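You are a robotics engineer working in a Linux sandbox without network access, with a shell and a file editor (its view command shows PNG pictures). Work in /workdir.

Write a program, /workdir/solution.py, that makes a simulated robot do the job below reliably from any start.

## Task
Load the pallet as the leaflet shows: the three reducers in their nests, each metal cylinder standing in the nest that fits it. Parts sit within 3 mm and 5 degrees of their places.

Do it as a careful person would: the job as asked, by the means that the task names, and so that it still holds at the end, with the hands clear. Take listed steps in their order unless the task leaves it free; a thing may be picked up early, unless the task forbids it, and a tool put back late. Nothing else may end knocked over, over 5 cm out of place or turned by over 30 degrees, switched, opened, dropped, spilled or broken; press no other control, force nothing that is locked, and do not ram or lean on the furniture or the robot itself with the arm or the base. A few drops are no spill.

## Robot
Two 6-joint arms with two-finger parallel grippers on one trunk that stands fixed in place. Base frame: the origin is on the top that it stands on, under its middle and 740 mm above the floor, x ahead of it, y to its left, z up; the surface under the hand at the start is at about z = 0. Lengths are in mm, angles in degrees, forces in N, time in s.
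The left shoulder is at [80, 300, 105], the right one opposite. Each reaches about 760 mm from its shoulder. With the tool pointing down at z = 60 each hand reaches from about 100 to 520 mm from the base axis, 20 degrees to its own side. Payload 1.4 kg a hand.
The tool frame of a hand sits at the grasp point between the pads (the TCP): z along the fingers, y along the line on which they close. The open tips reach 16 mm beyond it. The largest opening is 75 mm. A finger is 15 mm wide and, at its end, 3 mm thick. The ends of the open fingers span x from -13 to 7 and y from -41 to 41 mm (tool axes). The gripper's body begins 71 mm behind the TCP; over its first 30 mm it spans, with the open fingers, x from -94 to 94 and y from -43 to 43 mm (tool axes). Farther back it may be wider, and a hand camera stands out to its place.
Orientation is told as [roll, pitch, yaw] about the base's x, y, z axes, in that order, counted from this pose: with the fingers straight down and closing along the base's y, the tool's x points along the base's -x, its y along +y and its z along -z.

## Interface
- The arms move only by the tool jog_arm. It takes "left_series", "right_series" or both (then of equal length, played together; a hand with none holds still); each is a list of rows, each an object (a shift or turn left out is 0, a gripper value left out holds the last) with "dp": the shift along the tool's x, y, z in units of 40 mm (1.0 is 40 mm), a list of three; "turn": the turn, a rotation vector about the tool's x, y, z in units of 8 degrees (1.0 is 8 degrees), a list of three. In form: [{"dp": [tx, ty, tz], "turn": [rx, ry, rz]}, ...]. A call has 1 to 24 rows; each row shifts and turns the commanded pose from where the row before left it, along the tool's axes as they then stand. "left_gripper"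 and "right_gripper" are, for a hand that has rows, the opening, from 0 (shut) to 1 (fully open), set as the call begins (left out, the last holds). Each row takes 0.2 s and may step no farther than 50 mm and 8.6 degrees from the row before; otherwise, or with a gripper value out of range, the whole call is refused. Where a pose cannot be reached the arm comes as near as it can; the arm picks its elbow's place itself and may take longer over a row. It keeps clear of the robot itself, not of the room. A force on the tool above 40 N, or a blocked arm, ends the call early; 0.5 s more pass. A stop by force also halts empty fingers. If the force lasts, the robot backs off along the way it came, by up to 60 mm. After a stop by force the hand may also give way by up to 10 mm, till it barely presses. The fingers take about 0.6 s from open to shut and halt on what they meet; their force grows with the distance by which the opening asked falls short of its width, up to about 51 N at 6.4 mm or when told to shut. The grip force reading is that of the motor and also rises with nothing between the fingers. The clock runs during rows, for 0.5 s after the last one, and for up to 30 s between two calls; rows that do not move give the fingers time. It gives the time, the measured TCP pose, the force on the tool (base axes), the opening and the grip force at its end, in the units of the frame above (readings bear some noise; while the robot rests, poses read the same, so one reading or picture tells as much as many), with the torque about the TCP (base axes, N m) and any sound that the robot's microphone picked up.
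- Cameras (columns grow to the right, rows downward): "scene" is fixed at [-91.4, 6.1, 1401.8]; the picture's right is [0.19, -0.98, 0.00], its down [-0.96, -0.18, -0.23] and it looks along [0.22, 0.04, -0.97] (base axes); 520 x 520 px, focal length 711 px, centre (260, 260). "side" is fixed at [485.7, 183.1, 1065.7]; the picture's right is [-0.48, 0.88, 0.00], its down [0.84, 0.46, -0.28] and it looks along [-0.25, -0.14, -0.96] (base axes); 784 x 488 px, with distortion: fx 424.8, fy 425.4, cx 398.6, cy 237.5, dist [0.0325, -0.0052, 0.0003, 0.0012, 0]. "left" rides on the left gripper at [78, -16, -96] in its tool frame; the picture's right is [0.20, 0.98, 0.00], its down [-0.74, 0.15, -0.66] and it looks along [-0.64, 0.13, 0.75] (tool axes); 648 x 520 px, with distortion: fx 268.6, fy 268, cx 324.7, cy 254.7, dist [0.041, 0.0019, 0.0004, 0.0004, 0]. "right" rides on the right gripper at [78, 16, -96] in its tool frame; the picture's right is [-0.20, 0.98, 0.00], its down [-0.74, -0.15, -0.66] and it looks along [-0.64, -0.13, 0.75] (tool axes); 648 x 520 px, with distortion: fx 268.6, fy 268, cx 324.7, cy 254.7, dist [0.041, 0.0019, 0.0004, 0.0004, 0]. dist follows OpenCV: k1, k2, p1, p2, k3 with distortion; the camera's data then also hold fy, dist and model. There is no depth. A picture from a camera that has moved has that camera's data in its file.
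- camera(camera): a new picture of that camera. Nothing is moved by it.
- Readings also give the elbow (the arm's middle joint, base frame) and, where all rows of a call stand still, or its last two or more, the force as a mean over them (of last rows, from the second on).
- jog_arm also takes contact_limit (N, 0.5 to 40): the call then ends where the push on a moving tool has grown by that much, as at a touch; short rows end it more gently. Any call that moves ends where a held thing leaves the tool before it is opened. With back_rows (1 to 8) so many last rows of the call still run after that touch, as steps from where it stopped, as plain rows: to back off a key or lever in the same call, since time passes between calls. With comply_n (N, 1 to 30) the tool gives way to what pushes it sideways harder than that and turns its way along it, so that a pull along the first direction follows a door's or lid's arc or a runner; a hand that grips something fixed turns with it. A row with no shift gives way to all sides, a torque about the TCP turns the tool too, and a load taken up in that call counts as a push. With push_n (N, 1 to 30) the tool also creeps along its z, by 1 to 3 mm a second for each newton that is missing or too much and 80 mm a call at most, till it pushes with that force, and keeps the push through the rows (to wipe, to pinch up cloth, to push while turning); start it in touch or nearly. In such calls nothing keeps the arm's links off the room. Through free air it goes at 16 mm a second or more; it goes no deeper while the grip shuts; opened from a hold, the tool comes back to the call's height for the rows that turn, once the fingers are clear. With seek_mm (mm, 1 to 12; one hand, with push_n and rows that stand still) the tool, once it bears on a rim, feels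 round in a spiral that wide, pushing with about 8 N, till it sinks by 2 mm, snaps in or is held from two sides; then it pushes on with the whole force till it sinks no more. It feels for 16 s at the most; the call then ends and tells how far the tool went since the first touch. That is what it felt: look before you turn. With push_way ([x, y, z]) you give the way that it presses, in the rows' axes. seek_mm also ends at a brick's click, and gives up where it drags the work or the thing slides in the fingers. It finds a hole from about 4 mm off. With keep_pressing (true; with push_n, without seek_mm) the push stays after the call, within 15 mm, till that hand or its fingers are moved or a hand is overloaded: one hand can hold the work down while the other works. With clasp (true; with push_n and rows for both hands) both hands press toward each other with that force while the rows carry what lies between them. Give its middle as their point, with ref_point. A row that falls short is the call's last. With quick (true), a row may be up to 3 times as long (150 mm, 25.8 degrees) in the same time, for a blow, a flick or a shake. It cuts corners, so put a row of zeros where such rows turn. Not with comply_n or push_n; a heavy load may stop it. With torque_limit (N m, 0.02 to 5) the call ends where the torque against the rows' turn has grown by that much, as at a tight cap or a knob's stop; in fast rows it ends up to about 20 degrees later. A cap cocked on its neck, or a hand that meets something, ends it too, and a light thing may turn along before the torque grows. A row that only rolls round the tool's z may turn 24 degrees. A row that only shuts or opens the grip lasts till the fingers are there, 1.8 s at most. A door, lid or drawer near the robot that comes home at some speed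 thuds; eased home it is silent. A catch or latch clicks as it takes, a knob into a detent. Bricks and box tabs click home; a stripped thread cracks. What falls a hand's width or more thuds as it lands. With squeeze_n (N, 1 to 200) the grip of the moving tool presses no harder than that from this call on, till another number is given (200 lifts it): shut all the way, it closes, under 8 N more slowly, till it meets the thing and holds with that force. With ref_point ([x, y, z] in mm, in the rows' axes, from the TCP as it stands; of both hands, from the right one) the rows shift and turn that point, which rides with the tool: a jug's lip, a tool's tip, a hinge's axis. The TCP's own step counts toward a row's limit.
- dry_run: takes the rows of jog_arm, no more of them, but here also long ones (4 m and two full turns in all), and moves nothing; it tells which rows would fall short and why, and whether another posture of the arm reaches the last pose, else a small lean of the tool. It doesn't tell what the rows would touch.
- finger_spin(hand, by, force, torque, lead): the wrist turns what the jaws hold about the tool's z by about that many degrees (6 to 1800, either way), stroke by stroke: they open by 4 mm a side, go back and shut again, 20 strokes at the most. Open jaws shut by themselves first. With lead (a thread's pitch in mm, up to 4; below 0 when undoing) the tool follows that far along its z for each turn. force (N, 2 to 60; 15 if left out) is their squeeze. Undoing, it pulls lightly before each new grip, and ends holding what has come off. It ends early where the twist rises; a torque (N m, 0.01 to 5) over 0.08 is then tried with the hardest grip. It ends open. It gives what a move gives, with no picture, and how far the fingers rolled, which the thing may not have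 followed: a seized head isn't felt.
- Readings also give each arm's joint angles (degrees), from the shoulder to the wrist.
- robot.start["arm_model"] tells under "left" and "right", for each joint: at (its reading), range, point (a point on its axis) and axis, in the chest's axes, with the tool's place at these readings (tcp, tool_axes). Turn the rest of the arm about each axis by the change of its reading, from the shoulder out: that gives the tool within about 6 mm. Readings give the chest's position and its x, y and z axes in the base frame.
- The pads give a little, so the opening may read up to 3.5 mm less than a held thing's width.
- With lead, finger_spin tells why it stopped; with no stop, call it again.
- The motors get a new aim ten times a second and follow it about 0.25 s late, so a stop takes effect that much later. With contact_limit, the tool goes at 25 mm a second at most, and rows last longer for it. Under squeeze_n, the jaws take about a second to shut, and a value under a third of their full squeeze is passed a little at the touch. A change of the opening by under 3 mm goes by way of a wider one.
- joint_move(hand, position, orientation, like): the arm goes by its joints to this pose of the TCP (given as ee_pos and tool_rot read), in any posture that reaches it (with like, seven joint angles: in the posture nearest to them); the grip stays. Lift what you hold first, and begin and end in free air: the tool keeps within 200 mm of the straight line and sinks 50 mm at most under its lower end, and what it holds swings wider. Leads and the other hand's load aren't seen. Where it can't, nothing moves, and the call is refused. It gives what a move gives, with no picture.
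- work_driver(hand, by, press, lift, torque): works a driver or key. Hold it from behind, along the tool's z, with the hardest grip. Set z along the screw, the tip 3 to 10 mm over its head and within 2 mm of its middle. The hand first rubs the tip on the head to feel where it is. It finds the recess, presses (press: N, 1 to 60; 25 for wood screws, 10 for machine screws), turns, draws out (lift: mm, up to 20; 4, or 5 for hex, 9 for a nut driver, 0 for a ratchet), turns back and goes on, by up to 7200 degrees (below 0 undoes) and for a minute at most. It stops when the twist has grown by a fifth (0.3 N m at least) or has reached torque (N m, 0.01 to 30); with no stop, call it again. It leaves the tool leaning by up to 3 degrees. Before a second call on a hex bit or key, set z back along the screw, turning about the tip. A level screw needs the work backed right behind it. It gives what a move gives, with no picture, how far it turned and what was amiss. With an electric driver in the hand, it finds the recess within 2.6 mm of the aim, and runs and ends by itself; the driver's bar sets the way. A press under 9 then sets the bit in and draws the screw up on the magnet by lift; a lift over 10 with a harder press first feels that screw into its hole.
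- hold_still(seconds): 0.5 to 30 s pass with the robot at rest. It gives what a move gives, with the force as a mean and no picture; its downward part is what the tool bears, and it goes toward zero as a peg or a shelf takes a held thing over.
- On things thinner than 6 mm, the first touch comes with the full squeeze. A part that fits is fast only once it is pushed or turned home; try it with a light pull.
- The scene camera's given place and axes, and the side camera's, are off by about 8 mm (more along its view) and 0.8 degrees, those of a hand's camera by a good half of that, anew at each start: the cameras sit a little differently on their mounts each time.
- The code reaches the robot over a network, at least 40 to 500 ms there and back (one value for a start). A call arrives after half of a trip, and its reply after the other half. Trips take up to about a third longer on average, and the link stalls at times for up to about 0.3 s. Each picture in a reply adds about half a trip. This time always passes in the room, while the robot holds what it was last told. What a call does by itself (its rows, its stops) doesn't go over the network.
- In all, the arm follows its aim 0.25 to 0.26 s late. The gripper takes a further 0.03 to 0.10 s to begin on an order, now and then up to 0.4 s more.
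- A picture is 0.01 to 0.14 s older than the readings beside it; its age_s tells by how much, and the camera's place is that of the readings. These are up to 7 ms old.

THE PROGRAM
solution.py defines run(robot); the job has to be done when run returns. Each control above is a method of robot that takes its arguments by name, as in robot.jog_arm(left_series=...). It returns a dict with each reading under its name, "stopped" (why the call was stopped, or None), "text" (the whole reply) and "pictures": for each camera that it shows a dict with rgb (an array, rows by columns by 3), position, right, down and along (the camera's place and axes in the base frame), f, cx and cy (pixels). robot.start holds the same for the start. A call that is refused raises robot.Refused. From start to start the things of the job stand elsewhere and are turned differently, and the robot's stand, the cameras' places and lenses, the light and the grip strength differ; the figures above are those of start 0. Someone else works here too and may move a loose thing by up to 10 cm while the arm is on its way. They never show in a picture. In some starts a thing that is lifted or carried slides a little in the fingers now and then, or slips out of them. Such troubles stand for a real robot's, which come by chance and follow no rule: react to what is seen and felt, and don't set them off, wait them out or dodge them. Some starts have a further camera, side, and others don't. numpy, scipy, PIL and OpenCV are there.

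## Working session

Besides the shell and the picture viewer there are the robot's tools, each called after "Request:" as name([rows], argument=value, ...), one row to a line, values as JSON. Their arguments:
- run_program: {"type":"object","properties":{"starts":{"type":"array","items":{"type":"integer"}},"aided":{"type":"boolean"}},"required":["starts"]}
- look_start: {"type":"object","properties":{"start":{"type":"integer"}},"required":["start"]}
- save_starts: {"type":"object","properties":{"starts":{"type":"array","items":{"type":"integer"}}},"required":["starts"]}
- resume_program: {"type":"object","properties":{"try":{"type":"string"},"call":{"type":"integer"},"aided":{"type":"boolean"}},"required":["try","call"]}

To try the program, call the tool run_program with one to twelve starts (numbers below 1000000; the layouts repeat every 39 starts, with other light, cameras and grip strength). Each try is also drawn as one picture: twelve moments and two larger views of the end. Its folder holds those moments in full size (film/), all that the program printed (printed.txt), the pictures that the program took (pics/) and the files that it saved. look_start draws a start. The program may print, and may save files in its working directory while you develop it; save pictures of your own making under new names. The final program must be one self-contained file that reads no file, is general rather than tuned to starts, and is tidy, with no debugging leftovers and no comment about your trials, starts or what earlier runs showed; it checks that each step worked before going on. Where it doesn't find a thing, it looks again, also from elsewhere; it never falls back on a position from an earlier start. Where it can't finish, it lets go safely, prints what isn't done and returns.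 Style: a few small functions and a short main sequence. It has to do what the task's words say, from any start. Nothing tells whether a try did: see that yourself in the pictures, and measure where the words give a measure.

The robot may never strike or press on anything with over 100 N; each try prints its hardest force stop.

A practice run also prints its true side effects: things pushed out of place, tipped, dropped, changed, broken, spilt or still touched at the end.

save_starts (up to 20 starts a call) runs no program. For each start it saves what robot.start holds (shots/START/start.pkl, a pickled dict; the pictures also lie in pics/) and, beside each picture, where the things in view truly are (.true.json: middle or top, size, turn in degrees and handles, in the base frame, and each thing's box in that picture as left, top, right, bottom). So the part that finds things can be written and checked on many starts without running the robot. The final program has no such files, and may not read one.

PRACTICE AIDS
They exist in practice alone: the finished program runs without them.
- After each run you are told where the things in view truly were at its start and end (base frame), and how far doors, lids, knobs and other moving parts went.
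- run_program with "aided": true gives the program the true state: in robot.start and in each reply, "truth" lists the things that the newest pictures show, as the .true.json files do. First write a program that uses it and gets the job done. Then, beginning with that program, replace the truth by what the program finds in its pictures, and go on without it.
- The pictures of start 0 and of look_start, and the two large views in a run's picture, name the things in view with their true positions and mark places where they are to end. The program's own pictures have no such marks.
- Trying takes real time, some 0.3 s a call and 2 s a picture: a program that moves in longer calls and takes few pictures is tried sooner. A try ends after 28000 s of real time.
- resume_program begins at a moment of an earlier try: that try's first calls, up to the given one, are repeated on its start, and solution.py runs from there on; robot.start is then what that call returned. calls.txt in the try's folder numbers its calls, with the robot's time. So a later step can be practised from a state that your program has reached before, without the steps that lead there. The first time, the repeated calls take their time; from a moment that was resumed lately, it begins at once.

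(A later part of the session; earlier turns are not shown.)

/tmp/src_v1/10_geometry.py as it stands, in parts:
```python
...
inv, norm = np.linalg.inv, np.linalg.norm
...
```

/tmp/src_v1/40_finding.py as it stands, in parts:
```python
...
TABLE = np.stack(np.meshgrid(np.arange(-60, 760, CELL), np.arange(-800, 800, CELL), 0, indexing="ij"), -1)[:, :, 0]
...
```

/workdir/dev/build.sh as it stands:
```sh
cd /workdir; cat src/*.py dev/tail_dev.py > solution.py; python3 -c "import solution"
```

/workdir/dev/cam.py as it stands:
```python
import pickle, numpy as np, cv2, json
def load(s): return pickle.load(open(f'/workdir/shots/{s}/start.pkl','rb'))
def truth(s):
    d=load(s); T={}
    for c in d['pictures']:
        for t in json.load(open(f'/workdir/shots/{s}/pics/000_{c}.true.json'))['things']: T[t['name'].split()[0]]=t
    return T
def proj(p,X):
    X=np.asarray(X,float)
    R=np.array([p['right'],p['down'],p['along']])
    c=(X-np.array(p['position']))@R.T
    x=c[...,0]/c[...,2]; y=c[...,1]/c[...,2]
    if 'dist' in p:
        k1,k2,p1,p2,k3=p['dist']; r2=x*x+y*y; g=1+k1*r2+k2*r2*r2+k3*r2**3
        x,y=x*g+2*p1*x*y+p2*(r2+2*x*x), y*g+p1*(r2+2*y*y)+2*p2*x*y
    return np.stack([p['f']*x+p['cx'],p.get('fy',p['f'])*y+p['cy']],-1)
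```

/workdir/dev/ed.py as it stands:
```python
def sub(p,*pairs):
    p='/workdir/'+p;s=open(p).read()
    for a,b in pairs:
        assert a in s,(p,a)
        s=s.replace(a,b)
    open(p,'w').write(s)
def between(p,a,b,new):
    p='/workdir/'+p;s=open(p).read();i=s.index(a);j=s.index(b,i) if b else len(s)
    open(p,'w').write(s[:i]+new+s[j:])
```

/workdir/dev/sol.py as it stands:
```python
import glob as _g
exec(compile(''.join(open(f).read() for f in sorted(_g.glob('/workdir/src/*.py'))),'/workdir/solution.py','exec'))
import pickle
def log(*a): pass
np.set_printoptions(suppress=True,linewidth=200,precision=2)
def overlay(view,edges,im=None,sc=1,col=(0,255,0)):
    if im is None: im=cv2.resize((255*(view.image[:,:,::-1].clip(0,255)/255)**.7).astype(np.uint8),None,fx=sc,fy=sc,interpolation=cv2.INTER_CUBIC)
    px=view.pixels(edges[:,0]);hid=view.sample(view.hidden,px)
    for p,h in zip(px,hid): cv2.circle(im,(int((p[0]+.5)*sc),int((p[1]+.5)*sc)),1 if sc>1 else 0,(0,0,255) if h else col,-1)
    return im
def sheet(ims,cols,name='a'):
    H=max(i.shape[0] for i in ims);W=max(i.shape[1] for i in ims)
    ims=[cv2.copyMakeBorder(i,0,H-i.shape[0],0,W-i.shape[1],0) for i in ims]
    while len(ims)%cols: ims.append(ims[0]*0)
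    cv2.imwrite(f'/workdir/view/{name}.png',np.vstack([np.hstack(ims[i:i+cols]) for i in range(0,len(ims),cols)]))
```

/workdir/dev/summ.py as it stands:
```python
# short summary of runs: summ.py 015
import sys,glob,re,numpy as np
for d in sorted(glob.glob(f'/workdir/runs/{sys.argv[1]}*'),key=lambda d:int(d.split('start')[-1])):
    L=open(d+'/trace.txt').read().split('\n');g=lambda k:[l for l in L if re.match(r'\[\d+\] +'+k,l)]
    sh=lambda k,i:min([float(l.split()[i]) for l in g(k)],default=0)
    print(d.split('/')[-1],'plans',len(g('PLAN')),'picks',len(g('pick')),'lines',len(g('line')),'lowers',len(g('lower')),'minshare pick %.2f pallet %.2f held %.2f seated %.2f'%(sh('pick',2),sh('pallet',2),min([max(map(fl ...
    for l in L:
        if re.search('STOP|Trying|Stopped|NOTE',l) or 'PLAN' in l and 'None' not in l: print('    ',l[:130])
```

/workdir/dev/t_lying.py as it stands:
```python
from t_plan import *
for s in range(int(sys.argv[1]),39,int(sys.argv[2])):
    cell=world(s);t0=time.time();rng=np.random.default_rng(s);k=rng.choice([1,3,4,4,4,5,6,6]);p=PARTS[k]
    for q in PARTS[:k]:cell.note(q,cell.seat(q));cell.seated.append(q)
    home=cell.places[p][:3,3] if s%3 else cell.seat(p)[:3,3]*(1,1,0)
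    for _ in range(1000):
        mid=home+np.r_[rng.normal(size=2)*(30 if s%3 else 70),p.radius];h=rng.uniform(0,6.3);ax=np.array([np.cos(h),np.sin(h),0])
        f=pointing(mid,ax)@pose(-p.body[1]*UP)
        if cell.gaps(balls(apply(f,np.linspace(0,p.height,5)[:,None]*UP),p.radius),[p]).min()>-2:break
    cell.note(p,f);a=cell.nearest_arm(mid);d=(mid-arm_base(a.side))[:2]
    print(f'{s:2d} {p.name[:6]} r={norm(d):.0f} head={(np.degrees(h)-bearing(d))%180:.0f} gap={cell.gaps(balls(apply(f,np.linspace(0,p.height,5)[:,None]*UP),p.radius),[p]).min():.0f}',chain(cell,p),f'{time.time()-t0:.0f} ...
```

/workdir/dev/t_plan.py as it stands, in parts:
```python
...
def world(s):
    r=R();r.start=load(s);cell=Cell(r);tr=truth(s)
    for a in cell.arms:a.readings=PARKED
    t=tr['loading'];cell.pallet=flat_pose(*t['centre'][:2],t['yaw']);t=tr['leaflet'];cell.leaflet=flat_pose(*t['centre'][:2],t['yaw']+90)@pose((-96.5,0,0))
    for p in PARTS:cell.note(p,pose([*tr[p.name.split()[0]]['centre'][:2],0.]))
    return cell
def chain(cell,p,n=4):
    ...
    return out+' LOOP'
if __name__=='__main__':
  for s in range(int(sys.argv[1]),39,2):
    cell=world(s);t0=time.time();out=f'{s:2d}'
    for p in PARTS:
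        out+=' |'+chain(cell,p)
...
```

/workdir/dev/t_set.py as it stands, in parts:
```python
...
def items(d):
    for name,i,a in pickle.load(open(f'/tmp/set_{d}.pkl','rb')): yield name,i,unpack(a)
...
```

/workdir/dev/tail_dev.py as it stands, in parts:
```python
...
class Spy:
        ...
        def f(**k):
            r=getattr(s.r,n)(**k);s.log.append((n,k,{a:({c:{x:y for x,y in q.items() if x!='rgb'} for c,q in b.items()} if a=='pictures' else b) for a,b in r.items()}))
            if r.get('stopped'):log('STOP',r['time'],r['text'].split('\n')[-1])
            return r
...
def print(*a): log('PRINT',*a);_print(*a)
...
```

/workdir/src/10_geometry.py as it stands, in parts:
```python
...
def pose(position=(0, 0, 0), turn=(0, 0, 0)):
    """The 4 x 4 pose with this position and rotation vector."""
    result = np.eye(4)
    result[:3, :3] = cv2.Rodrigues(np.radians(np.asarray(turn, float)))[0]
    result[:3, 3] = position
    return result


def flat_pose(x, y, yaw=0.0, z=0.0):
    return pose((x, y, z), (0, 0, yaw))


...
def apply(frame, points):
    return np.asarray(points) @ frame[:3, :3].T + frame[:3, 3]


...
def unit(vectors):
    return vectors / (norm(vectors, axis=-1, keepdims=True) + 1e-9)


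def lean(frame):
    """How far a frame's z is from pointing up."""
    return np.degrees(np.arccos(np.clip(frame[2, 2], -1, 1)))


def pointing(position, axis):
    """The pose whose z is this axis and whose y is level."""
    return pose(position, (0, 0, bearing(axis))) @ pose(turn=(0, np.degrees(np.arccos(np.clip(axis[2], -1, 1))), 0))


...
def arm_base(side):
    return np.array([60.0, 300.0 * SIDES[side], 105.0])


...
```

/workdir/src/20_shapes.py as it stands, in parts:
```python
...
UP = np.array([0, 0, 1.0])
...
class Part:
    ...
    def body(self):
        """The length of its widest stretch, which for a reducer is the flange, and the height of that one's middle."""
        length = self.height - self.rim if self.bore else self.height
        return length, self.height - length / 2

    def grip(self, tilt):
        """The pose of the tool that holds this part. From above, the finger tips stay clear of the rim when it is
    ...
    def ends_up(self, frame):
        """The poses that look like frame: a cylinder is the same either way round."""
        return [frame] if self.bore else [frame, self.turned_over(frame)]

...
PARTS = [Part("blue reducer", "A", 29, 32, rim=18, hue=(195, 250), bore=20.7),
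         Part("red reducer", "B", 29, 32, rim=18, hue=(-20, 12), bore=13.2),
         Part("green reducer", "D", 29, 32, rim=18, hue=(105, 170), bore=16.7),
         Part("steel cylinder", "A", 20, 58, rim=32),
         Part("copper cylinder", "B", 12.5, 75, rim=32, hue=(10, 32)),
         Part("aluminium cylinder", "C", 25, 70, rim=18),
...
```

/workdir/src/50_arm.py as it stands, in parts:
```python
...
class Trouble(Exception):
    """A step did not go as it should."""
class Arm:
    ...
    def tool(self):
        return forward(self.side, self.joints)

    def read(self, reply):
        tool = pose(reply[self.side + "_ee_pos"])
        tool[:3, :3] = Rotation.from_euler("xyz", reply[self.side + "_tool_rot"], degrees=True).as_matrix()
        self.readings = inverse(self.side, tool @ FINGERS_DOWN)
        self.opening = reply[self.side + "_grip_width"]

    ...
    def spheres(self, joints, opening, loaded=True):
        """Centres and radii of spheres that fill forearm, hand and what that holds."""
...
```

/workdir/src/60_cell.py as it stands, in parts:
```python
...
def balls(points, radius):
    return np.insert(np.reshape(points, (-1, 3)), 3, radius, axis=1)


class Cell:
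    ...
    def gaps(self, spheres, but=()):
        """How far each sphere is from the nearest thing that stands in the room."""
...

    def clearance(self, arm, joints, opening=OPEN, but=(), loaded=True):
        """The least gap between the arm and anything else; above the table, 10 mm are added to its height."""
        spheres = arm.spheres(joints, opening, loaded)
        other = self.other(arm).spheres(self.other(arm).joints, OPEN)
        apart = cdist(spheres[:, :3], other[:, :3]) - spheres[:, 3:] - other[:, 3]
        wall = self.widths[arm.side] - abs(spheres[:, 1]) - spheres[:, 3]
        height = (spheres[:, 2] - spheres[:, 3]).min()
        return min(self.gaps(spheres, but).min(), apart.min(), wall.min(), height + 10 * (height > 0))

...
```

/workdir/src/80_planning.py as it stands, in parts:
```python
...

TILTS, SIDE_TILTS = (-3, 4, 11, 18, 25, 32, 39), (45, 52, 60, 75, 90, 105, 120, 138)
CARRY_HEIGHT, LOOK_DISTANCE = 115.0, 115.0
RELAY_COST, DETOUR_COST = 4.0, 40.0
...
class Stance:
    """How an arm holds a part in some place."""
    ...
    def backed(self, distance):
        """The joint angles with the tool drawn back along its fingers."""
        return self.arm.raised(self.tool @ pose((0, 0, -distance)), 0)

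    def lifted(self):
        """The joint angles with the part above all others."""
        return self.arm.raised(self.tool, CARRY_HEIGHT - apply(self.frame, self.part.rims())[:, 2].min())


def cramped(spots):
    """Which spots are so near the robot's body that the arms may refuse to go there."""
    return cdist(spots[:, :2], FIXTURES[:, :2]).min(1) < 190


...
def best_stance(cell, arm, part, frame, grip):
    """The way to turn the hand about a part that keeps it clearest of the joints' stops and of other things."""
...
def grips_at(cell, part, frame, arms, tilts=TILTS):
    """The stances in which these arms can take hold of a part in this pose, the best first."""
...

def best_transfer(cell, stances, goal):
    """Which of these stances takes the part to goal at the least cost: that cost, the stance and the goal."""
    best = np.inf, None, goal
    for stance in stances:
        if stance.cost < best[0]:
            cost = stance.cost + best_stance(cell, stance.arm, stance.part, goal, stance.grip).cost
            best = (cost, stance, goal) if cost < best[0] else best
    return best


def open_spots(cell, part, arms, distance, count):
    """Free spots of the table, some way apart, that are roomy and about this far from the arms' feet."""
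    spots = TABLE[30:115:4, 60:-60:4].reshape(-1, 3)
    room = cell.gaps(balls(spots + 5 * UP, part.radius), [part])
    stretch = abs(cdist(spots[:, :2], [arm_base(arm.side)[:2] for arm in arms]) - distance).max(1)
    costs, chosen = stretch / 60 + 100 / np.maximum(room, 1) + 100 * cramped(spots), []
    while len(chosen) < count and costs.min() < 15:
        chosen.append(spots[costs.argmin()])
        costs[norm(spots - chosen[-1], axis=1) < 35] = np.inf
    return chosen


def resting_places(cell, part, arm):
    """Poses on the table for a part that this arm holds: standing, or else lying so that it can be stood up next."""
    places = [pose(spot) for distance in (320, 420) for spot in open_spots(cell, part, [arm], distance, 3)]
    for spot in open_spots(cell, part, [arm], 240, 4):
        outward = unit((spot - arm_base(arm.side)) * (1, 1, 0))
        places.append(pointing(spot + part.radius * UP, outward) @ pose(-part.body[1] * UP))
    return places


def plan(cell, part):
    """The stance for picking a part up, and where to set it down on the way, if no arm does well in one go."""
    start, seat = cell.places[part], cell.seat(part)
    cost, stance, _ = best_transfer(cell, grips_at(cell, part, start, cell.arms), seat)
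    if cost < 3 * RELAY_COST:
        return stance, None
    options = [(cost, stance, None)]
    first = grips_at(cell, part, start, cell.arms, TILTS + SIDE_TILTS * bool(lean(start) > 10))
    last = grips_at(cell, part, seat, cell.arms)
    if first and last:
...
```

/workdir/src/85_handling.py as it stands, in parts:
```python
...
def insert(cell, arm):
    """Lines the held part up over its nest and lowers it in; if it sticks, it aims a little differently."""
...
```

```bash
cd /workdir/dev && cat > t_map2.py <<'E'
from t_plan import *
cell=world(0);cell.leaflet=None;cell.pallet=flat_pose(0,-2000);cell.places={};cell.widths['left']=900;a=cell.arms[0]
for p in (PARTS[1],PARTS[4]):
  for tilt in (45,52,60,68):
    print(p.name,tilt,'stand:',' '.join(f'{best_stance(cell,a,p,pose(arm_base("left")*(1,1,0)+(r,0,0)),p.grip(tilt)).cost:4.0f}' for r in range(200,600,50)))
    for r in (160,200,240,280,320,360,400,440):
        out=f'   r{r}'
        for h in range(0,181,15):
            mid=arm_base('left')*(1,1,0)+(r,0,p.radius);f=pointing(mid,np.array([np.cos(np.radians(h)),np.sin(np.radians(h)),0]))@pose(-p.body[1]*UP)
            out+=f' {best_stance(cell,a,p,f,p.grip(tilt)).cost:4.0f}'
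        print(out.replace('inf','  .'))
E
OMP_NUM_THREADS=1 python3 t_map2.py
```

```text
red reducer 45 stand:    5    4    3    3    3    3    3    3
   r160    .    .    .    .    .    .    .    5    5    .    .    .    .
   r200    .    .    .    .    7    5    5    5    5    6    .    .    .
   r240    .    .    .    .    7    5    5    5    5    6    .    .    .
   r280    .    .    .    .    9    6    5    5    5    7    .    .    .
   r320    .    .    .    .    .    7    5    5    5    .    .    .    .
   r360    .    .    .    .    .    8    5    5    6    .    .    .    .
   r400    .    .    .    .    .    .    6    5    6    .    .    .    .
   r440    .    .    .    .    .    .    7    5    6    .    .    .    .
red reducer 52 stand:  inf    6    4    4    4    4    4    4
   r160    .    .    .    .    4    4    4    4    4    .    .    .    .
   r200    .    .    .    5    4    4    4    4    5    5    8    .    .
   r240    .    .    .    6    5    4    4    4    5    5    .    .    .
   r280    .    .    .    8    5    5    4    4    5    6    .    .    .
   r320    .    .    .    .    6    5    4    4    5   10    .    .    .
   r360    .    .    .    .    7    5    5    5    5    .    .    .    .
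   r400    .    .    .    .    .    6    5    5    5    .    .    .    .
   r440    .    .    .    .    .    7    5    5    6    .    .    .    .
red reducer 60 stand:  inf  inf  inf  inf  inf  inf  inf  inf
   r160    3    4    4    4    4    4    4    4    5   10    .    .    .
   r200    4    4    4    4    4    4    4    4    4    5    8    .    .
   r240    .    7    5    4    4    4    4    4    4    6    .    .    .
   r280    .    .    7    5    4    4    4    4    5    7    .    .    .
   r320    .    .    .    6    5    4    4    4    5   10    .    .    .
   r360    .    .    .    9    6    5    4    4    5    .    .    .    .
   r400    .    .    .    .    6    5    5    4    5    .    .    .    .
   r440    .    .    .    .    .    6    5    5    5    .    .    .    .
red reducer 68 stand:  inf  inf  inf  inf  inf  inf  inf  inf
   r160    3    3    3    3    3    4    4    4    4   10    .    .    .
   r200    3    3    3    3    4    4    4    4    4    5    .    .    .
   r240    4    4    4    4    4    4    4    4    4    6    .    .    .
   r280    5    5    4    4    4    4    4    4    5    8    .    .    .
   r320    .    .    6    5    4    4    4    4    5    .    .    .    .
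   r360    .    .    .    6    5    4    4    4    5    .    .    .    .
   r400    .    .    .    7    5    5    4    4    5    .    .    .    .
   r440    .    .    .    .    6    5    5    4    5    .    .    .    .
copper cylinder 45 stand:    5    3    2    1    1    1    1    1
   r160    .    .    .    .    .    .    .    .    .    .    .    .    .
   r200    .    .    .    .    .    .    .    .    .    .    .    .    .
   r240    .    .    .    .    .    .    .    .    .    .    .    .    .
   r280    .    .    .    .    .    .    .    .    .    .    .    .    .
   r320    .    .    .    .    .    .    .    .    .    .    .    .    .
   r360    .    .    .    .    .    .    .    .    .    .    .    .    .
   r400    .    .    .    .    .    .    .    .    .    .    .    .    .
   r440    .    .    .    .    .    .    .    .    .    .    .    .    .
copper cylinder 52 stand:  inf    3    2    1    1    1    1    1
   r160    7    7    6    6    6    6    6    6    6    6    6    7    7
   r200    .    .    .    7    6    6    6    6    6    7    .    .    .
   r240    .    .    .    7    7    6    6    6    7    7    .    .    .
   r280    .    .    .    7    7    6    6    6    7    7    .    .    .
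   r320    .    .    .    8    7    6    6    6    7    8    .    .    .
   r360    .    .    .    .    7    7    7    7    7    .    .    .    .
   r400    .    .    .    .    7    7    7    7    7    .    .    .    .
   r440    .    .    .    .    7    7    9    7    7    .    .    .    .
copper cylinder 60 stand:  inf    4    4    2    2    2    2    2
   r160    5    5    5    5    5    6    6    6    5    5    5    5    5
   r200    6    6    6    6    6    6    6    6    6    6    6    6    6
   r240    .    .    8    6    6    6    6    6    6    6    8    .    .
   r280    .    .    .    7    6    6    6    6    6    7    .    .    .
   r320    .    .    .    8    7    6    6    6    7    8    .    .    .
   r360    .    .    .    .    7    6    6    6    7    .    .    .    .
   r400    .    .    .    .    7    6    6    6    7    .    .    .    .
   r440    .    .    .    .    7    6    7    6    7    .    .    .    .
copper cylinder 68 stand:  inf  inf    6    5    4    4    3    3
   r160    5    5    5    5    5    5    5    5    5    5    5    5    5
   r200    5    5    5    5    5    5    5    5    5    5    5    5    5
   r240    5    5    5    5    5    5    6    5    5    5    5    5    5
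   r280    8    8    6    6    6    6    6    6    6    6    6    8    8
   r320    .    .    .    8    6    6    6    6    6    8    .    .    .
   r360    .    .    .    .    6    6    6    6    6    .    .    .    .
   r400    .    .    .    .    7    6    6    6    7    .    .    .    .
   r440    .    .    .    .    7    6    6    6    7    .    .    .    .
```

```bash
cd /workdir && python3 - <<'E'
import sys;sys.path.insert(0,'/workdir/dev')
from ed import *
sub('src/80_planning.py',('TILTS, SIDE_TILTS = (-3, 4, 11, 18, 25, 32, 39), (45, 52, 60, 75, 90, 105, 120, 138)',
'''# The fingers' angles to a part's axis: for loading it, for standing it up, and for shifting it as it lies.
TILTS, RAISING_TILTS, SHIFTING_TILTS = (-3, 4, 11, 18, 25, 32, 39), (45, 52, 60, 68), (80, 92, 104, 116, 128)'''))
between('src/80_planning.py','def best_transfer','',
'''def best_transfer(cell, stances, goal):
    """Which of these stances takes the part to goal at the least cost: that cost, and the stance."""
    best = np.inf, None
    for stance in stances:
        if stance.cost < best[0]:
            cost = stance.cost + best_stance(cell, stance.arm, stance.part, goal, stance.grip).cost
            best = (cost, stance) if cost < best[0] else best
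    return best


def open_spots(cell, part, arms, distance, count):
    """Free spots of the table, some way apart, that are roomy and about this far from the arms' feet."""
    spots = TABLE[20:115:4, 50:-50:4].reshape(-1, 3)
    room = cell.gaps(balls(spots + 5 * UP, part.radius), [part])
    stretch = abs(cdist(spots[:, :2], [arm_base(arm.side)[:2] for arm in arms]) - distance).max(1)
    costs, chosen = stretch / 60 + 100 / np.maximum(room, 1) + 100 * cramped(spots), []
    while len(chosen) < count and costs.min() < 15:
        chosen.append(spots[costs.argmin()])
        costs[norm(spots - chosen[-1], axis=1) < 45] = np.inf
    return chosen


def resting_places(cell, part, arm):
    """Poses on the table for a part that this arm holds: standing, or else lying crosswise so that it can be stood up."""
    places = [pose(spot) for distance in (330, 430) for spot in open_spots(cell, part, [arm], distance, 3)]
    for spot, sign in product(open_spots(cell, part, [arm], 300, 4), (1, -1)):
        crosswise = sign * unit(np.cross(UP, spot - arm_base(arm.side)))
        places.append(pointing(spot + part.radius * UP, crosswise) @ pose(-part.body[1] * UP))
    return places


def onward_cost(cell, part, place):
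    """About what it costs to take a part from this place on the table to its nest."""
    lying = lean(place) > 45
    stances = grips_at(cell, part, place, cell.arms, RAISING_TILTS[1:3] if lying else TILTS[1::2])
    detour = min((stance.cost for stance in stances), default=np.inf) + DETOUR_COST * (1 + lying)
    return detour if lying else min(best_transfer(cell, stances, cell.seat(part))[0], detour)


def plan(cell, part):
    """The stance for picking a part up, and where to set it down on the way, if no arm does well in one go."""
    start, seat = cell.places[part], cell.seat(part)
    least, chosen = best_transfer(cell, grips_at(cell, part, start, cell.arms), seat)
    stop = None
    if least > 3 * RELAY_COST:
        first = grips_at(cell, part, start, cell.arms, TILTS + (RAISING_TILTS + SHIFTING_TILTS) * bool(lean(start) > 10))
        last = grips_at(cell, part, seat, cell.arms)
        arms = [stance.arm for stance in first[:1] + last[:1]]
        between = [pose(spot) for spot in open_spots(cell, part, arms, 300, 6)] if first and last else []
        for place in between and between + resting_places(cell, part, arms[0]):
            cost, stance = best_transfer(cell, first, place)
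            if cost + 2 * RELAY_COST < least:
                cost += RELAY_COST + onward_cost(cell, part, place)
                if cost < least:
                    least, chosen, stop = cost, stance, place
    if chosen is None:
        raise Trouble(f"no arm can take the {part.name} to its nest")
    return chosen, stop


''')
E
cd dev; export OMP_NUM_THREADS=1; (timeout 560 python3 t_lying.py 0 2 > /tmp/p0.txt 2>&1 &  timeout 560 python3 t_lying.py 1 2 > /tmp/p1.txt 2>&1; wait); sort -n /tmp/p0.txt /tmp/p1.txt
```

```text
 0 brass  r=182 head=91 gap=5  l92:9/5L l52:10/2 r18:2/2 25s
 1 copper r=389 head=175 gap=39  r92:10/5L r52:10/2 r18:1/2 21s
 2 brass  r=156 head=168 gap=61  l52:11/2 l18:2/3 20s
 3 brass  r=239 head=168 gap=91  l92:8/5L l52:10/2 l18:2/3 28s
 4 alumin r=207 head=163 gap=4  FAIL 6s
 5 alumin r=258 head=94 gap=166  r39:9/4 15s
 6 copper r=473 head=96 gap=31  r68:12/4 l18:1/2 8s
 7 brass  r=144 head=115 gap=69  r60:10/3 r18:2/3 15s
 8 alumin r=466 head=35 gap=16  FAIL 7s
 9 copper r=252 head=68 gap=3  r52:10/2 r18:1/2 15s
10 brass  r=329 head=82 gap=68  l52:11/2 l18:2/2 12s
11 steel  r=370 head=156 gap=12  FAIL 6s
12 copper r=422 head=22 gap=-1  l52:11/2 l18:2/2 9s
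13 brass  r=228 head=94 gap=70  r80:9/5L r52:10/2 r18:2/3 25s
14 steel  r=412 head=93 gap=15  r60:14/4 l18:2/3 18s
15 brass  r=228 head=142 gap=12  r52:12/2 l18:1/3 10s
16 copper r=308 head=114 gap=80  r52:11/3 r18:1/2 15s
17 alumin r=484 head=97 gap=26  l116:7/6L l39:10/4 23s
18 brass  r=117 head=72 gap=13  l60:9/3 l18:2/3 18s
19 copper r=453 head=176 gap=18  FAIL 2s
20 brass  r=202 head=106 gap=15  r52:12/3 l18:2/2 20s
21 copper r=356 head=72 gap=41  l60:11/3 l18:1/3 18s
22 brass  r=382 head=28 gap=44  r92:8/5L r52:10/2 l18:2/4 25s
23 red re r=289 head=18 gap=177  l92:7/3L l39:12/3 16s
24 copper r=203 head=35 gap=68  l60:11/2 l18:2/2 22s
25 copper r=317 head=22 gap=24  r52:11/3 l18:2/2 13s
26 brass  r=315 head=104 gap=36  r92:9/5L r52:10/2 r18:2/3 31s
27 red re r=358 head=101 gap=40  l92:9/4L l39:12/5 15s
28 alumin r=257 head=89 gap=14  l60:12/2 l18:2/3 18s
29 brass  r=379 head=60 gap=112  r52:11/3 l18:2/3 22s
30 red re r=314 head=117 gap=53  FAIL 7s
31 copper r=446 head=133 gap=39  FAIL 5s
32 brass  r=442 head=100 gap=69  r52:11/3 r18:2/3 15s
33 brass  r=353 head=25 gap=13  l92:9/5L l52:10/2 l18:2/2 20s
34 red re r=392 head=49 gap=57  FAIL 2s
35 red re r=227 head=135 gap=90  l52:10/4 l18:2/3 11s
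36 copper r=165 head=144 gap=19  l104:9/5L l52:10/2 l18:1/2 22s
37 steel  r=425 head=36 gap=50  l52:10/2 l18:2/2 11s
38 steel  r=397 head=51 gap=19  l60:14/4 l18:2/2 15s
```

```bash
cd /workdir/dev && python3 - <<'E'
s=open('t_lying.py').read()
s=s.replace("for s in range(int(sys.argv[1]),39,int(sys.argv[2])):\n    cell=","def case(s):\n    cell=").replace("    print(f'{s:2d}","    return cell,p,(f'{s:2d}").replace(",chain(cell,p),f'{time.time()-t0:.0f}s',flush=True)",")")
s+='''if __name__=='__main__':
  for s in range(int(sys.argv[1]),39,int(sys.argv[2])):
    t0=time.time();cell,p,txt=case(s);print(txt,chain(cell,p),f'{time.time()-t0:.0f}s',flush=True)
'''
open('t_lying.py','w').write(s)
E
cat > /tmp/dbg.py <<'E'
import sys;sys.path.insert(0,'/workdir/dev')
from t_lying import *
for s in map(int,sys.argv[1:]):
    cell,p,txt=case(s);start=cell.places[p];print(txt,start[:3,3],'pallet',cell.pallet[:2,3],'leaf',cell.leaflet[:2,3],cell.widths)
    first=grips_at(cell,p,start,cell.arms,TILTS+RAISING_TILTS+SHIFTING_TILTS)
    print('  first',[(f.arm.side[0],round(np.degrees(np.arctan2(f.grip[0,2],-f.grip[2,2]))),round(f.cost)) for f in first])
    if first:
        for pl in resting_places(cell,p,first[0].arm)[6:]:
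            print('   ',pl[:2,3],round(lean(pl)),best_transfer(cell,first,pl)[0],onward_cost(cell,p,pl))
E
OMP_NUM_THREADS=1 python3 /tmp/dbg.py 4 8 11 19 31 30
```

```text
 4 alumin r=207 head=163 gap=4 [ 173.2  -168.15   25.  ] pallet [319.  55.] leaf [554.03  56.09] {'left': np.float64(453.0), 'right': 450.0}
  first [('l', 116, 9), ('l', 92, 10), ('l', 104, 10), ('l', 128, 10)]
    [337.49 419.68] 90 inf inf
    [302.51 480.32] 90 inf inf
    [304.17 484.68] 90 inf inf
    [255.83 535.32] 90 inf inf
    [350.71 356.68] 90 inf 88.45644136280728
    [329.29 423.32] 90 inf 88.45644136280728
    [248.73 510.01] 90 inf inf
    [191.27 549.99] 90 inf inf
 8 alumin r=466 head=35 gap=16 [443.17 -87.73  25.  ] pallet [306. 108.] leaf [507.56  47.63] {'left': np.float64(558.0), 'right': 450.0}
  first [('r', 116, 9), ('r', 104, 9), ('r', 92, 10), ('l', 116, 10), ('r', 128, 10), ('l', 128, 10), ('l', 92, 10), ('l', 104, 10), ('l', 80, 11)]
    [ 302.51 -480.32] 90 inf inf
    [ 337.49 -419.68] 90 inf inf
    [ 190.52 -568.87] 90 inf inf
    [ 249.48 -531.13] 90 inf inf
    [ 255.83 -535.32] 90 inf inf
    [ 304.17 -484.68] 90 inf inf
    [ 329.29 -423.32] 90 inf 91.43754025034761
    [ 350.71 -356.68] 90 inf 91.43754025034761
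11 steel  r=370 head=156 gap=12 [274.87 -31.27  20.  ] pallet [195.  76.] leaf [448.51  75.68] {'left': np.float64(611.0), 'right': 450.0}
  first [('r', 116, 9), ('r', 104, 9), ('l', 92, 9), ('l', 104, 10), ('l', 116, 10), ('l', 80, 10), ('r', 92, 13), ('l', 68, 16)]
    [ 305.51 -475.12] 90 inf inf
    [ 334.49 -424.88] 90 inf inf
    [ 195.57 -565.63] 90 inf inf
    [ 244.43 -534.37] 90 inf inf
    [ 259.98 -530.98] 90 inf inf
    [ 300.02 -489.02] 90 inf inf
    [ 331.13 -417.61] 90 inf 89.09892846569885
    [ 348.87 -362.39] 90 inf 89.09892846569885
19 copper r=453 head=176 gap=18 [ 433.97 -118.37   12.5 ] pallet [226. 189.] leaf [410.5 155. ] {'left': np.float64(782.0), 'right': 450.0}
  first []
31 copper r=446 head=133 gap=39 [449.91 -33.93  12.5 ] pallet [409. 222.] leaf [542.51 180.68] {'left': np.float64(694.0), 'right': 450.0}
  first [('r', 104, 9), ('l', 104, 10), ('r', 92, 10), ('r', 116, 11), ('l', 116, 11)]
    [ 301.26 -482.48] 90 inf inf
    [ 338.74 -417.52] 90 inf inf
    [ 188.41 -570.21] 90 inf inf
    [ 251.59 -529.79] 90 inf inf
    [ 254.11 -537.13] 90 inf inf
    [ 305.89 -482.87] 90 inf inf
    [ 328.52 -425.7 ] 90 inf 89.97803417773989
    [ 351.48 -354.3 ] 90 inf 89.97803417773987
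30 red re r=314 head=117 gap=53 [ 314.01 -134.64   29.  ] pallet [190.  -5.] leaf [519.22  82.24] {'left': np.float64(458.0), 'right': np.float64(484.0)}
  first [('r', 92, 7), ('r', 80, 7), ('r', 104, 7), ('l', 116, 8), ('r', 116, 8), ('r', 68, 8), ('l', 128, 9), ('l', 104, 9), ('r', 128, 9), ('r', 60, 10)]
    [ 198.94 -563.48] 90 inf inf
    [ 241.06 -536.52] 90 inf inf
    [ 262.74 -528.08] 90 inf inf
    [ 297.26 -491.92] 90 inf inf
    [ 136.79 -559.28] 90 inf inf
    [ 183.21 -540.72] 90 inf inf
    [ 307.51 -471.65] 90 20.705517177172897 inf
    [ 332.49 -428.35] 90 inf inf
```

```bash
cd /workdir && python3 - <<'E'
import sys;sys.path.insert(0,'/workdir/dev')
from ed import *
sub('src/80_planning.py',('''    room = cell.gaps(balls(spots + 5 * UP, part.radius), [part])
''','''    room = np.minimum(cell.gaps(balls(spots + 5 * UP, part.radius), [part]), cell.to_walls(spots) - 100)
'''))
sub('src/60_cell.py',('''    def clearance(self''','''    def to_walls(self, points):
        return np.minimum(self.widths["left"] - points[:, 1], self.widths["right"] + points[:, 1])

    def clearance(self'''),('''        wall = self.widths[arm.side] - abs(spheres[:, 1]) - spheres[:, 3]
''','''        wall = self.to_walls(spheres) - spheres[:, 3]
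'''))
E
cd dev; export OMP_NUM_THREADS=1; (timeout 560 python3 t_lying.py 0 2 > /tmp/p0.txt 2>&1 &  timeout 560 python3 t_lying.py 1 2 > /tmp/p1.txt 2>&1; wait); sort -n /tmp/p0.txt /tmp/p1.txt | grep -E "FAIL|LOOP|L "; python3 /tmp/dbg.py $(grep -hE "FAIL|LOOP" /tmp/p0.txt /tmp/p1.txt | awk '{print $1}')
```

```text
 0 brass  r=182 head=91 gap=5  l92:9/5L l52:11/2 r18:2/2 31s
 1 copper r=389 head=175 gap=39  r92:10/5L r52:10/2 r18:1/2 24s
 3 brass  r=239 head=168 gap=91  l92:8/5L l52:10/2 l18:2/3 33s
 4 alumin r=207 head=163 gap=4  l92:10/4L l60:8/2 l18:2/3 28s
 8 alumin r=466 head=35 gap=16  r104:9/4L r60:8/3 r18:2/2 35s
11 steel  r=370 head=156 gap=12  r104:9/5L r60:18/5 l18:1/3 28s
13 brass  r=228 head=94 gap=70  r92:9/5L r52:10/2 r18:2/3 26s
19 copper r=453 head=176 gap=18  FAIL 3s
22 brass  r=382 head=28 gap=44  r92:8/5L r52:10/2 l18:2/4 37s
23 red re r=289 head=18 gap=177  l92:7/3L l39:16/3 16s
26 brass  r=315 head=104 gap=36  r92:9/5L r60:10/3 r18:2/3 31s
27 red re r=358 head=101 gap=40  l104:7/4L l52:10/4 l18:2/3 26s
30 red re r=314 head=117 gap=53  l116:8/2L r52:9/4 l18:2/3 32s
31 copper r=446 head=133 gap=39  FAIL 9s
33 brass  r=353 head=25 gap=13  l92:9/5L l52:10/2 l18:2/2 24s
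34 red re r=392 head=49 gap=57  FAIL 2s
36 copper r=165 head=144 gap=19  l104:9/5L l60:10/2 l18:1/2 24s
34 red re r=392 head=49 gap=57 [464.6 359.7  29. ] pallet [279.  49.] leaf [548.51 125.68] {'left': np.float64(607.0), 'right': 450.0}
  first []
19 copper r=453 head=176 gap=18 [ 433.97 -118.37   12.5 ] pallet [226. 189.] leaf [410.5 155. ] {'left': np.float64(782.0), 'right': 450.0}
  first []
31 copper r=446 head=133 gap=39 [449.91 -33.93  12.5 ] pallet [409. 222.] leaf [542.51 180.68] {'left': np.float64(694.0), 'right': 450.0}
  first [('r', 104, 9), ('l', 104, 10), ('r', 92, 10), ('r', 116, 11), ('l', 116, 11)]
    [ 366.16 -286.99] 90 14.51027924366478 inf
    [ 353.84 -213.01] 90 14.51027924366478 inf
    [ 332.27 -245.44] 90 14.489707463630095 inf
    [ 307.73 -174.56] 90 14.489707463630102 inf
    [213.25 -87.35] 90 14.40676736903286 inf
    [146.75 -52.65] 90 14.406767369032867 inf
    [ 427.16 -266.81] 90 14.597463331232117 inf
    [ 412.84 -193.19] 90 14.597463331232122 inf
```

```bash
cd /workdir/dev && cat > /tmp/dbg2.py <<'E'
import sys;sys.path.insert(0,'/workdir/dev')
from t_lying import *
cell,p,txt=case(31);print({q.name[:5]:f[:2,3].round() for q,f in cell.places.items()})
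a=cell.arms[1]
for pl in resting_places(cell,p,a)[6::2]:
  print(apply(pl,p.body[1]*UP))
  for end in p.ends_up(pl):
    for spin in range(0,360,10):
        st=Stance(0,a,p,end@flat_pose(0,0,spin),p.grip(60))
        if st.tool[2,2]<-.85:
            way=[st.backed(115),st.lifted(),st.backed(45),st.backed(0)]
            print('  ',spin,[round(a.room(j)) for j in way],[round(cell.clearance(a,j,p.opening,[p])) for j in way if a.room(j)>0])
E
OMP_NUM_THREADS=1 python3 /tmp/dbg2.py
```

```text
{'blue ': array([419., 338.]), 'red r': array([418., 255.]), 'green': array([415.,  89.]), 'steel': array([419., 338.]), 'coppe': array([450., -34.]), 'alumi': array([339., -98.]), 'brass': array([278.,  -5.])}
[ 360.  -250.    12.5]
   0 [5, 4, 17, 28] [38, 69, 1, -10]
   10 [3, 6, 7, 18] [36, 69, -1, -8]
   350 [10, 13, 27, 38] [39, 64, 2, -13]
   170 [3, 6, 7, 18] [-56, -2, -23, -1]
   180 [5, 4, 17, 28] [-66, -4, -29, -4]
   190 [10, 13, 27, 38] [-76, -9, -36, -9]
[ 320.  -210.    12.5]
   0 [5, 4, 18, 29] [34, 51, -6, -17]
   10 [4, 6, 10, 20] [31, 52, -13, -20]
   350 [9, 13, 27, 39] [35, 54, 3, -12]
   170 [4, 6, 10, 20] [0, 48, 32, -1]
   180 [5, 4, 18, 29] [-14, 46, 23, 13]
   190 [9, 13, 27, 39] [-29, 38, 12, -1]
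[180.  -70.   12.5]
   0 [5, 4, 19, 30] [-56, -27, -43, -27]
   10 [5, 3, 10, 21] [-59, -21, -34, -19]
   350 [9, 12, 27, 39] [-54, -40, -66, -40]
   170 [5, 3, 10, 21] [36, 61, -8, -16]
   180 [5, 4, 19, 30] [39, 61, -1, -15]
   190 [9, 12, 27, 39] [44, 63, 6, -14]
[ 420.  -230.    12.5]
   0 [5, 5, 13, 23] [35, 65, -1, -18]
   10 [8, 7, 5, 11] [37, 66, 4, -14]
   350 [8, 12, 25, 36] [31, 63, -10, -21]
   170 [8, 7, 5, 11] [-32, 20, 2, -1]
   180 [5, 5, 13, 23] [-41, 19, -4, 13]
   190 [8, 12, 25, 36] [-51, 15, -11, -1]
```

```bash
cd /workdir && python3 - <<'E'
import sys;sys.path.insert(0,'/workdir/dev')
from ed import *
sub('src/80_planning.py',('product(open_spots(cell, part, [arm], 300, 4), (1, -1))','product(open_spots(cell, part, [arm], 280, 12), (1, -1))'))
E
cd dev; export OMP_NUM_THREADS=1; python3 - <<'E'
from t_lying import *
for s in (31,11):
    t0=time.time();cell,p,txt=case(s);print(txt,chain(cell,p),time.time()-t0)
E
cd ..; sh dev/build.sh; python3 -c "
import ast;ast.parse(open('/workdir/solution.py').read())"; python3 -m pyflakes solution.py 2>&1 | head
```

```text
31 copper r=446 head=133 gap=39  r104:9/5L r52:10/2 l18:1/2 52.048341512680054
11 steel  r=370 head=156 gap=12  r104:9/5L r60:10/5 l18:1/3 61.8255729675293
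python3.13: No module named pyflakes
```

Request:
run_program(starts=[7,10,6,4], aided=true)

```text
start 7: the program ran to its end; ended at 491 s after 320 calls; force stops 0; side effects: none; picture: runs/016_start7/film.png
truly, at the start (base frame, mm): loading pallet middle [266.0, -15.0, 16.0], turned 104.0 degrees; blue reducer middle [330.0, 283.0, 16.0], turned 33.0 degrees; red reducer middle [529.0, 254.0, 16.0], turned 22.0 degrees; green reducer middle [187.0, 278.0, 16.0], turned 94.0 degrees; steel cylinder middle [302.0, -298.0, 29.0], turned 132.0 degrees; copper cylinder middle [359.0, -409.0, 38.0], turned -55.0 degrees; aluminium cylinder middle [419.0, -61.0, 35.0], turned 20.0 degrees; brass cylinder middle [171.0, -371.0, 33.0], turned -44.0 degrees; leaflet middle [623.0, -82.0, 133.0], turned -86.0 degrees
truly, at the end (base frame, mm): loading pallet middle [266.0, -15.0, 16.0], turned 104.0 degrees; blue reducer middle [287.0, -128.0, 30.0], turned -32.0 degrees; red reducer middle [267.0, -49.0, 30.0], turned -25.0 degrees; green reducer middle [227.0, 110.0, 30.0], turned 16.0 degrees; steel cylinder middle [287.0, -128.0, 43.0], turned -155.0 degrees; copper cylinder middle [267.0, -49.0, 52.0], turned 20.0 degrees; aluminium cylinder middle [247.0, 31.0, 49.0], turned 63.0 degrees; brass cylinder middle [227.0, 110.0, 47.0], turned 119.0 degrees
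The pallet is loaded.

start 10: the program crashed; ended at 222 s after 174 calls; force stops 0; side effects: none; picture: runs/016_start10/film.png
truly, at the start (base frame, mm): loading pallet middle [195.0, 57.0, 16.0], turned -86.0 degrees; blue reducer middle [455.0, 225.0, 16.0], turned 155.0 degrees; red reducer middle [278.0, 559.0, 16.0], turned -146.0 degrees; green reducer middle [336.0, 377.0, 16.0], turned -45.0 degrees; steel cylinder middle [482.0, -179.0, 29.0], turned -6.0 degrees; copper cylinder middle [423.0, 7.0, 38.0], turned -24.0 degrees; aluminium cylinder middle [408.0, -185.0, 35.0], turned -9.0 degrees; brass cylinder middle [371.0, 166.0, 33.0], turned 146.0 degrees; leaflet middle [646.0, 219.0, 133.0], turned -94.0 degrees
truly, at the end (base frame, mm): loading pallet middle [195.0, 57.0, 16.0], turned -86.0 degrees; blue reducer middle [369.0, 228.0, 28.0], turned 131.0 degrees; red reducer middle [278.0, 559.0, 16.0], turned -146.0 degrees; green reducer middle [336.0, 377.0, 16.0], turned -45.0 degrees; steel cylinder middle [482.0, -179.0, 29.0], turned -6.0 degrees; copper cylinder middle [423.0, 7.0, 38.0], turned -24.0 degrees; aluminium cylinder middle [408.0, -185.0, 35.0], turned -9.0 degrees; brass cylinder middle [371.0, 166.0, 33.0], turned 146.0 degrees; leaflet middle [646.0, 219.0, 133.0], turned -94.0 degrees
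Looking again: the blue reducer slipped out of the fingers.
Traceback (most recent call last):
  File "solution.py", line 1497, in run
    try: _run(_SPY)
         ~~~~^^^^^^
  File "solution.py", line 1470, in run
    load(cell, part)
    ~~~~^^^^^^^^^^^^
  File "solution.py", line 1442, in load
    advance(cell, part)
    ~~~~~~~^^^^^^^^^^^^
  File "solution.py", line 1374, in advance
    approach(cell, stance)
    ~~~~~~~~^^^^^^^^^^^^^^
  File "solution.py", line 1216, in approach
    arm.reach(stance.backed(45), tolerance=6)
    ~~~~~~~~~^^^^^^^^^^^^^^^^^^^^^^^^^^^^^^^^
  File "solution.py", line 665, in reach
    self.move(joints, pace)
    ~~~~~~~~~^^^^^^^^^^^^^^
  File "solution.py", line 657, in move
    self.jog([start + lead + way * share for share in shares] + [goal + lead, goal + rest])
    ~~~~~~~~^^^^^^^^^^^^^^^^^^^^^^^^^^^^^^^^^^^^^^^^^^^^^^^^^^^^^^^^^^^^^^^^^^^^^^^^^^^^^^^
  File "solution.py", line 622, in jog
    reply = self.robot.jog_arm(**self.series(batch))
  File "solution.py", line 1488, in f
    r=getattr(s.r,n)(**k);s.log.append((n,k,{a:({c:{x:y for x,y in q.items() if x!='rgb'} for c,q in b.items()} if a=='pictures' else b) for a,b in r.items()}))
Refused: row 1 steps farther than a row can; nothing moved

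start 6: the program crashed; ended at 385 s after 233 calls; force stops 0; side effects: none; picture: runs/016_start6/film.png
truly, at the start (base frame, mm): loading pallet middle [291.0, 145.0, 16.0], turned -95.0 degrees; blue reducer middle [464.0, 190.0, 16.0], turned -163.0 degrees; red reducer middle [451.0, 304.0, 16.0], turned 111.0 degrees; green reducer middle [181.0, 483.0, 16.0], turned 18.0 degrees; steel cylinder middle [471.0, 8.0, 29.0], turned 97.0 degrees; copper cylinder middle [160.0, -224.0, 38.0], turned 148.0 degrees; aluminium cylinder middle [437.0, -193.0, 35.0], turned 5.0 degrees; brass cylinder middle [434.0, -84.0, 33.0], turned -89.0 degrees; leaflet middle [643.0, 190.0, 133.0], turned -89.0 degrees
truly, at the end (base frame, mm): loading pallet middle [291.0, 145.0, 16.0], turned -95.0 degrees; blue reducer middle [309.0, 259.0, 30.0], turned 153.0 degrees; red reducer middle [302.0, 177.0, 30.0], turned 57.0 degrees; green reducer middle [289.0, 14.0, 30.0], turned -96.0 degrees; steel cylinder middle [308.0, 259.0, 43.0], turned 113.0 degrees; copper cylinder middle [158.0, -201.0, 38.0], turned 152.0 degrees; aluminium cylinder middle [437.0, -193.0, 35.0], turned 5.0 degrees; brass cylinder middle [434.0, -84.0, 33.0], turned -89.0 degrees; leaflet middle [643.0, 190.0, 133.0], turned -89.0 degrees
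Looking again: the copper cylinder slipped out of the fingers.
Traceback (most recent call last):
  File "solution.py", line 1497, in run
    try: _run(_SPY)
         ~~~~^^^^^^
  File "solution.py", line 1470, in run
    load(cell, part)
    ~~~~^^^^^^^^^^^^
  File "solution.py", line 1438, in load
    take_stock(cell, part)
    ~~~~~~~~~~^^^^^^^^^^^^
  File "solution.py", line 1424, in take_stock
    relocate_pallet(cell)
    ~~~~~~~~~~~~~~~^^^^^^
  File "solution.py", line 1404, in relocate_pallet
    views = cell.look_around(cell.nearest_arm(cell.pallet[:3, 3]), nests, 2)
  File "solution.py", line 858, in look_around
    self.travel(arm, chosen.pop(np.argmin(norm(np.array(chosen) - arm.joints, axis=1))))
    ~~~~~~~~~~~^^^^^^^^^^^^^^^^^^^^^^^^^^^^^^^^^^^^^^^^^^^^^^^^^^^^^^^^^^^^^^^^^^^^^^^^^
  File "solution.py", line 836, in travel
    arm.move(joints)
    ~~~~~~~~^^^^^^^^
  File "solution.py", line 657, in move
    self.jog([start + lead + way * share for share in shares] + [goal + lead, goal + rest])
    ~~~~~~~~^^^^^^^^^^^^^^^^^^^^^^^^^^^^^^^^^^^^^^^^^^^^^^^^^^^^^^^^^^^^^^^^^^^^^^^^^^^^^^^
  File "solution.py", line 622, in jog
    reply = self.robot.jog_arm(**self.series(batch))
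  File "solution.py", line 1488, in f
    r=getattr(s.r,n)(**k);s.log.append((n,k,{a:({c:{x:y for x,y in q.items() if x!='rgb'} for c,q in b.items()} if a=='pictures' else b) for a,b in r.items()}))
Refused: row 1 steps farther than a row can; nothing moved

start 4: the program ran to its end; ended at 481 s after 299 calls; force stops 0; side effects: none; picture: runs/016_start4/film.png
truly, at the start (base frame, mm): loading pallet middle [319.0, 55.0, 16.0], turned 40.0 degrees; blue reducer middle [541.0, 323.0, 16.0], turned -80.0 degrees; red reducer middle [341.0, 295.0, 16.0], turned 24.0 degrees; green reducer middle [450.0, 292.0, 16.0], turned -19.0 degrees; steel cylinder middle [503.0, -296.0, 29.0], turned 111.0 degrees; copper cylinder middle [240.0, -301.0, 38.0], turned 175.0 degrees; aluminium cylinder middle [209.0, -201.0, 35.0], turned 83.0 degrees; brass cylinder middle [388.0, -200.0, 33.0], turned 104.0 degrees; leaflet middle [650.0, 46.0, 133.0], turned -96.0 degrees
truly, at the end (base frame, mm): loading pallet middle [319.0, 55.0, 16.0], turned 40.0 degrees; blue reducer middle [225.0, -13.0, 30.0], turned -170.0 degrees; red reducer middle [288.0, 39.0, 30.0], turned 24.0 degrees; green reducer middle [414.0, 144.0, 30.0], turned -28.0 degrees; steel cylinder middle [225.0, -13.0, 43.0], turned 161.0 degrees; copper cylinder middle [288.0, 39.0, 52.0], turned -116.0 degrees; aluminium cylinder middle [351.0, 92.0, 49.0], turned 53.0 degrees; brass cylinder middle [414.0, 144.0, 47.0], turned 103.0 degrees
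The pallet is loaded.
```

```bash
cd /workdir && python3 dev/summ.py 016 | cut -c1-170; tail -22 runs/016_start10/trace.txt | cut -c1-160; echo; tail -18 runs/016_start6/trace.txt | cut -c1-160; cat dev/t_joint.py
```

```text
016_start4 plans 7 picks 24 lines 22 lowers 16 minshare pick 0.64 pallet 0.68 held 0.74 seated 0.87
016_start6 plans 5 picks 21 lines 16 lowers 9 minshare pick 0.72 pallet 0.80 held 0.70 seated 0.78
     [225] STOP 370.40 stopped in row 7 (left hand): the held thing left the tool; the commanded pose is now the measured one
016_start7 plans 7 picks 21 lines 32 lowers 23 minshare pick 0.59 pallet 0.77 held 0.71 seated 0.80
016_start10 plans 2 picks 4 lines 0 lowers 0 minshare pick 0.86 pallet 0.92 held 0.00 seated 0.00
     [85] STOP 145.60 stopped in row 6 (left hand): the held thing left the tool; the commanded pose is now the measured one
     [167] PLAN blue reducer right 13.48 52.00 [ 480.0 -290.0    0.0    0.0]
[48] standing copper cylinder 0.60 [435.0  20.0   0.0]
[48] standing aluminium cylinder 0.74 [ 425.0 -175.0    0.0]
[48] standing steel cylinder 0.40 [ 500.0 -170.0    0.0]
[59] locate 0.57 [ 497.0 -172.1   -4.4] [0.0 0.0 1.0]
[73] PLAN blue reducer left 2.23 18.00 None
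[77] spot 0.88 [0.0 0.0 0.0]
[77] pick 0.90 [456.7 239.3  -1.7] 0.00
[77]     miss [ -0.5   0.7 118.0]
[79] pick 0.86 [457.3 238.0  -0.8] 0.00
[79]     miss [-3.6  1.3 48.0]
[82] pick 0.86 [457.5 238.5   0.2] 0.00
[82]     miss [-0.3  0.5 -0.3]
[83] grip 56.10 58
[85] STOP 145.60 stopped in row 6 (left hand): the held thing left the tool; the commanded pose is now the measured one
[86] PRINT Looking again: the blue reducer slipped out of the fingers.
[93] pallet 0.92 381 [ 2.6 -1.7 -0.4] [-0.3  0.1 -0.1]
[93] pallet 0.96 502 [-0.7  0.8  0.5] [-0.0 -0.1  0.3]
[101] locate 0.53 [383.2 239.6  26.7] [-1.0 -0.0  0.3]
[167] PLAN blue reducer right 13.48 52.00 [ 480.0 -290.0    0.0    0.0]
[172] spot 0.48 [8.0 0.0 0.0]
[172] pick 0.90 [392.2 240.6  28.3] 77.55
[172]     miss [ 13.0  -7.0 118.4]

[196]     miss [-11.2   7.4 113.4]
[198] pick 0.98 [ 168.6 -231.1    8.9] 0.00
[198]     miss [ 0.8 -4.3 45.6]
[203] pick 0.88 [ 169.2 -229.6    9.2] 0.00
[203]     miss [5.0 0.5 1.9]
[207] pick 0.84 [ 169.6 -229.5    8.4] 0.00
[207]     miss [6.4 0.3 0.8]
[211] pick 0.88 [ 169.5 -229.3    8.5] 0.00
[211]     miss [6.4 0.3 0.6]
[215] pick 0.81 [ 169.3 -229.2    8.5] 0.00
[215]     miss [6.4 0.3 0.3]
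[219] pick 0.92 [ 169.6 -228.6    8.8] 0.00
[219]     miss [5.9 0.2 0.4]
[223] pick 0.77 [ 169.7 -228.9    8.8] 0.00
[223]     miss [4.9 0.2 0.4]
[224] grip 24.60 25.00
[225] STOP 370.40 stopped in row 7 (left hand): the held thing left the tool; the commanded pose is now the measured one
[225] PRINT Looking again: the copper cylinder slipped out of the fingers.
# t_joint.py run side from to: commanded joints vs readings
from replay import *
import sys
st,lg=load_log(sys.argv[1]);side=sys.argv[2];r=R();r.start=st;a=Arm(r,side);C=a.command
for i,(n,k,rep) in enumerate(lg,1):
    if n=='joint_move' and k['hand']==side:
        C=pose(k['position']);C[:3,:3]=Rotation.from_euler('xyz',k['orientation'],degrees=True).as_matrix();C=C@FINGERS_DOWN
    if n=='jog_arm' and side+'_series' in k:
        Q=[]
        for row in k[side+'_series']: C=C@pose(np.array(row['dp'])*40,np.array(row.get('turn',[0,0,0]))*8);Q.append(inverse(side,C))
        q0=a.readings;a.read(rep)
        if int(sys.argv[3])<=i<=int(sys.argv[4]) and len(Q)>2: print(i,'moved',(a.readings-q0)[:5],'lead-q',(Q[-2]-a.readings)[:5],'rest-q',(Q[-1]-a.readings)[:5])
print(a.readings)
```

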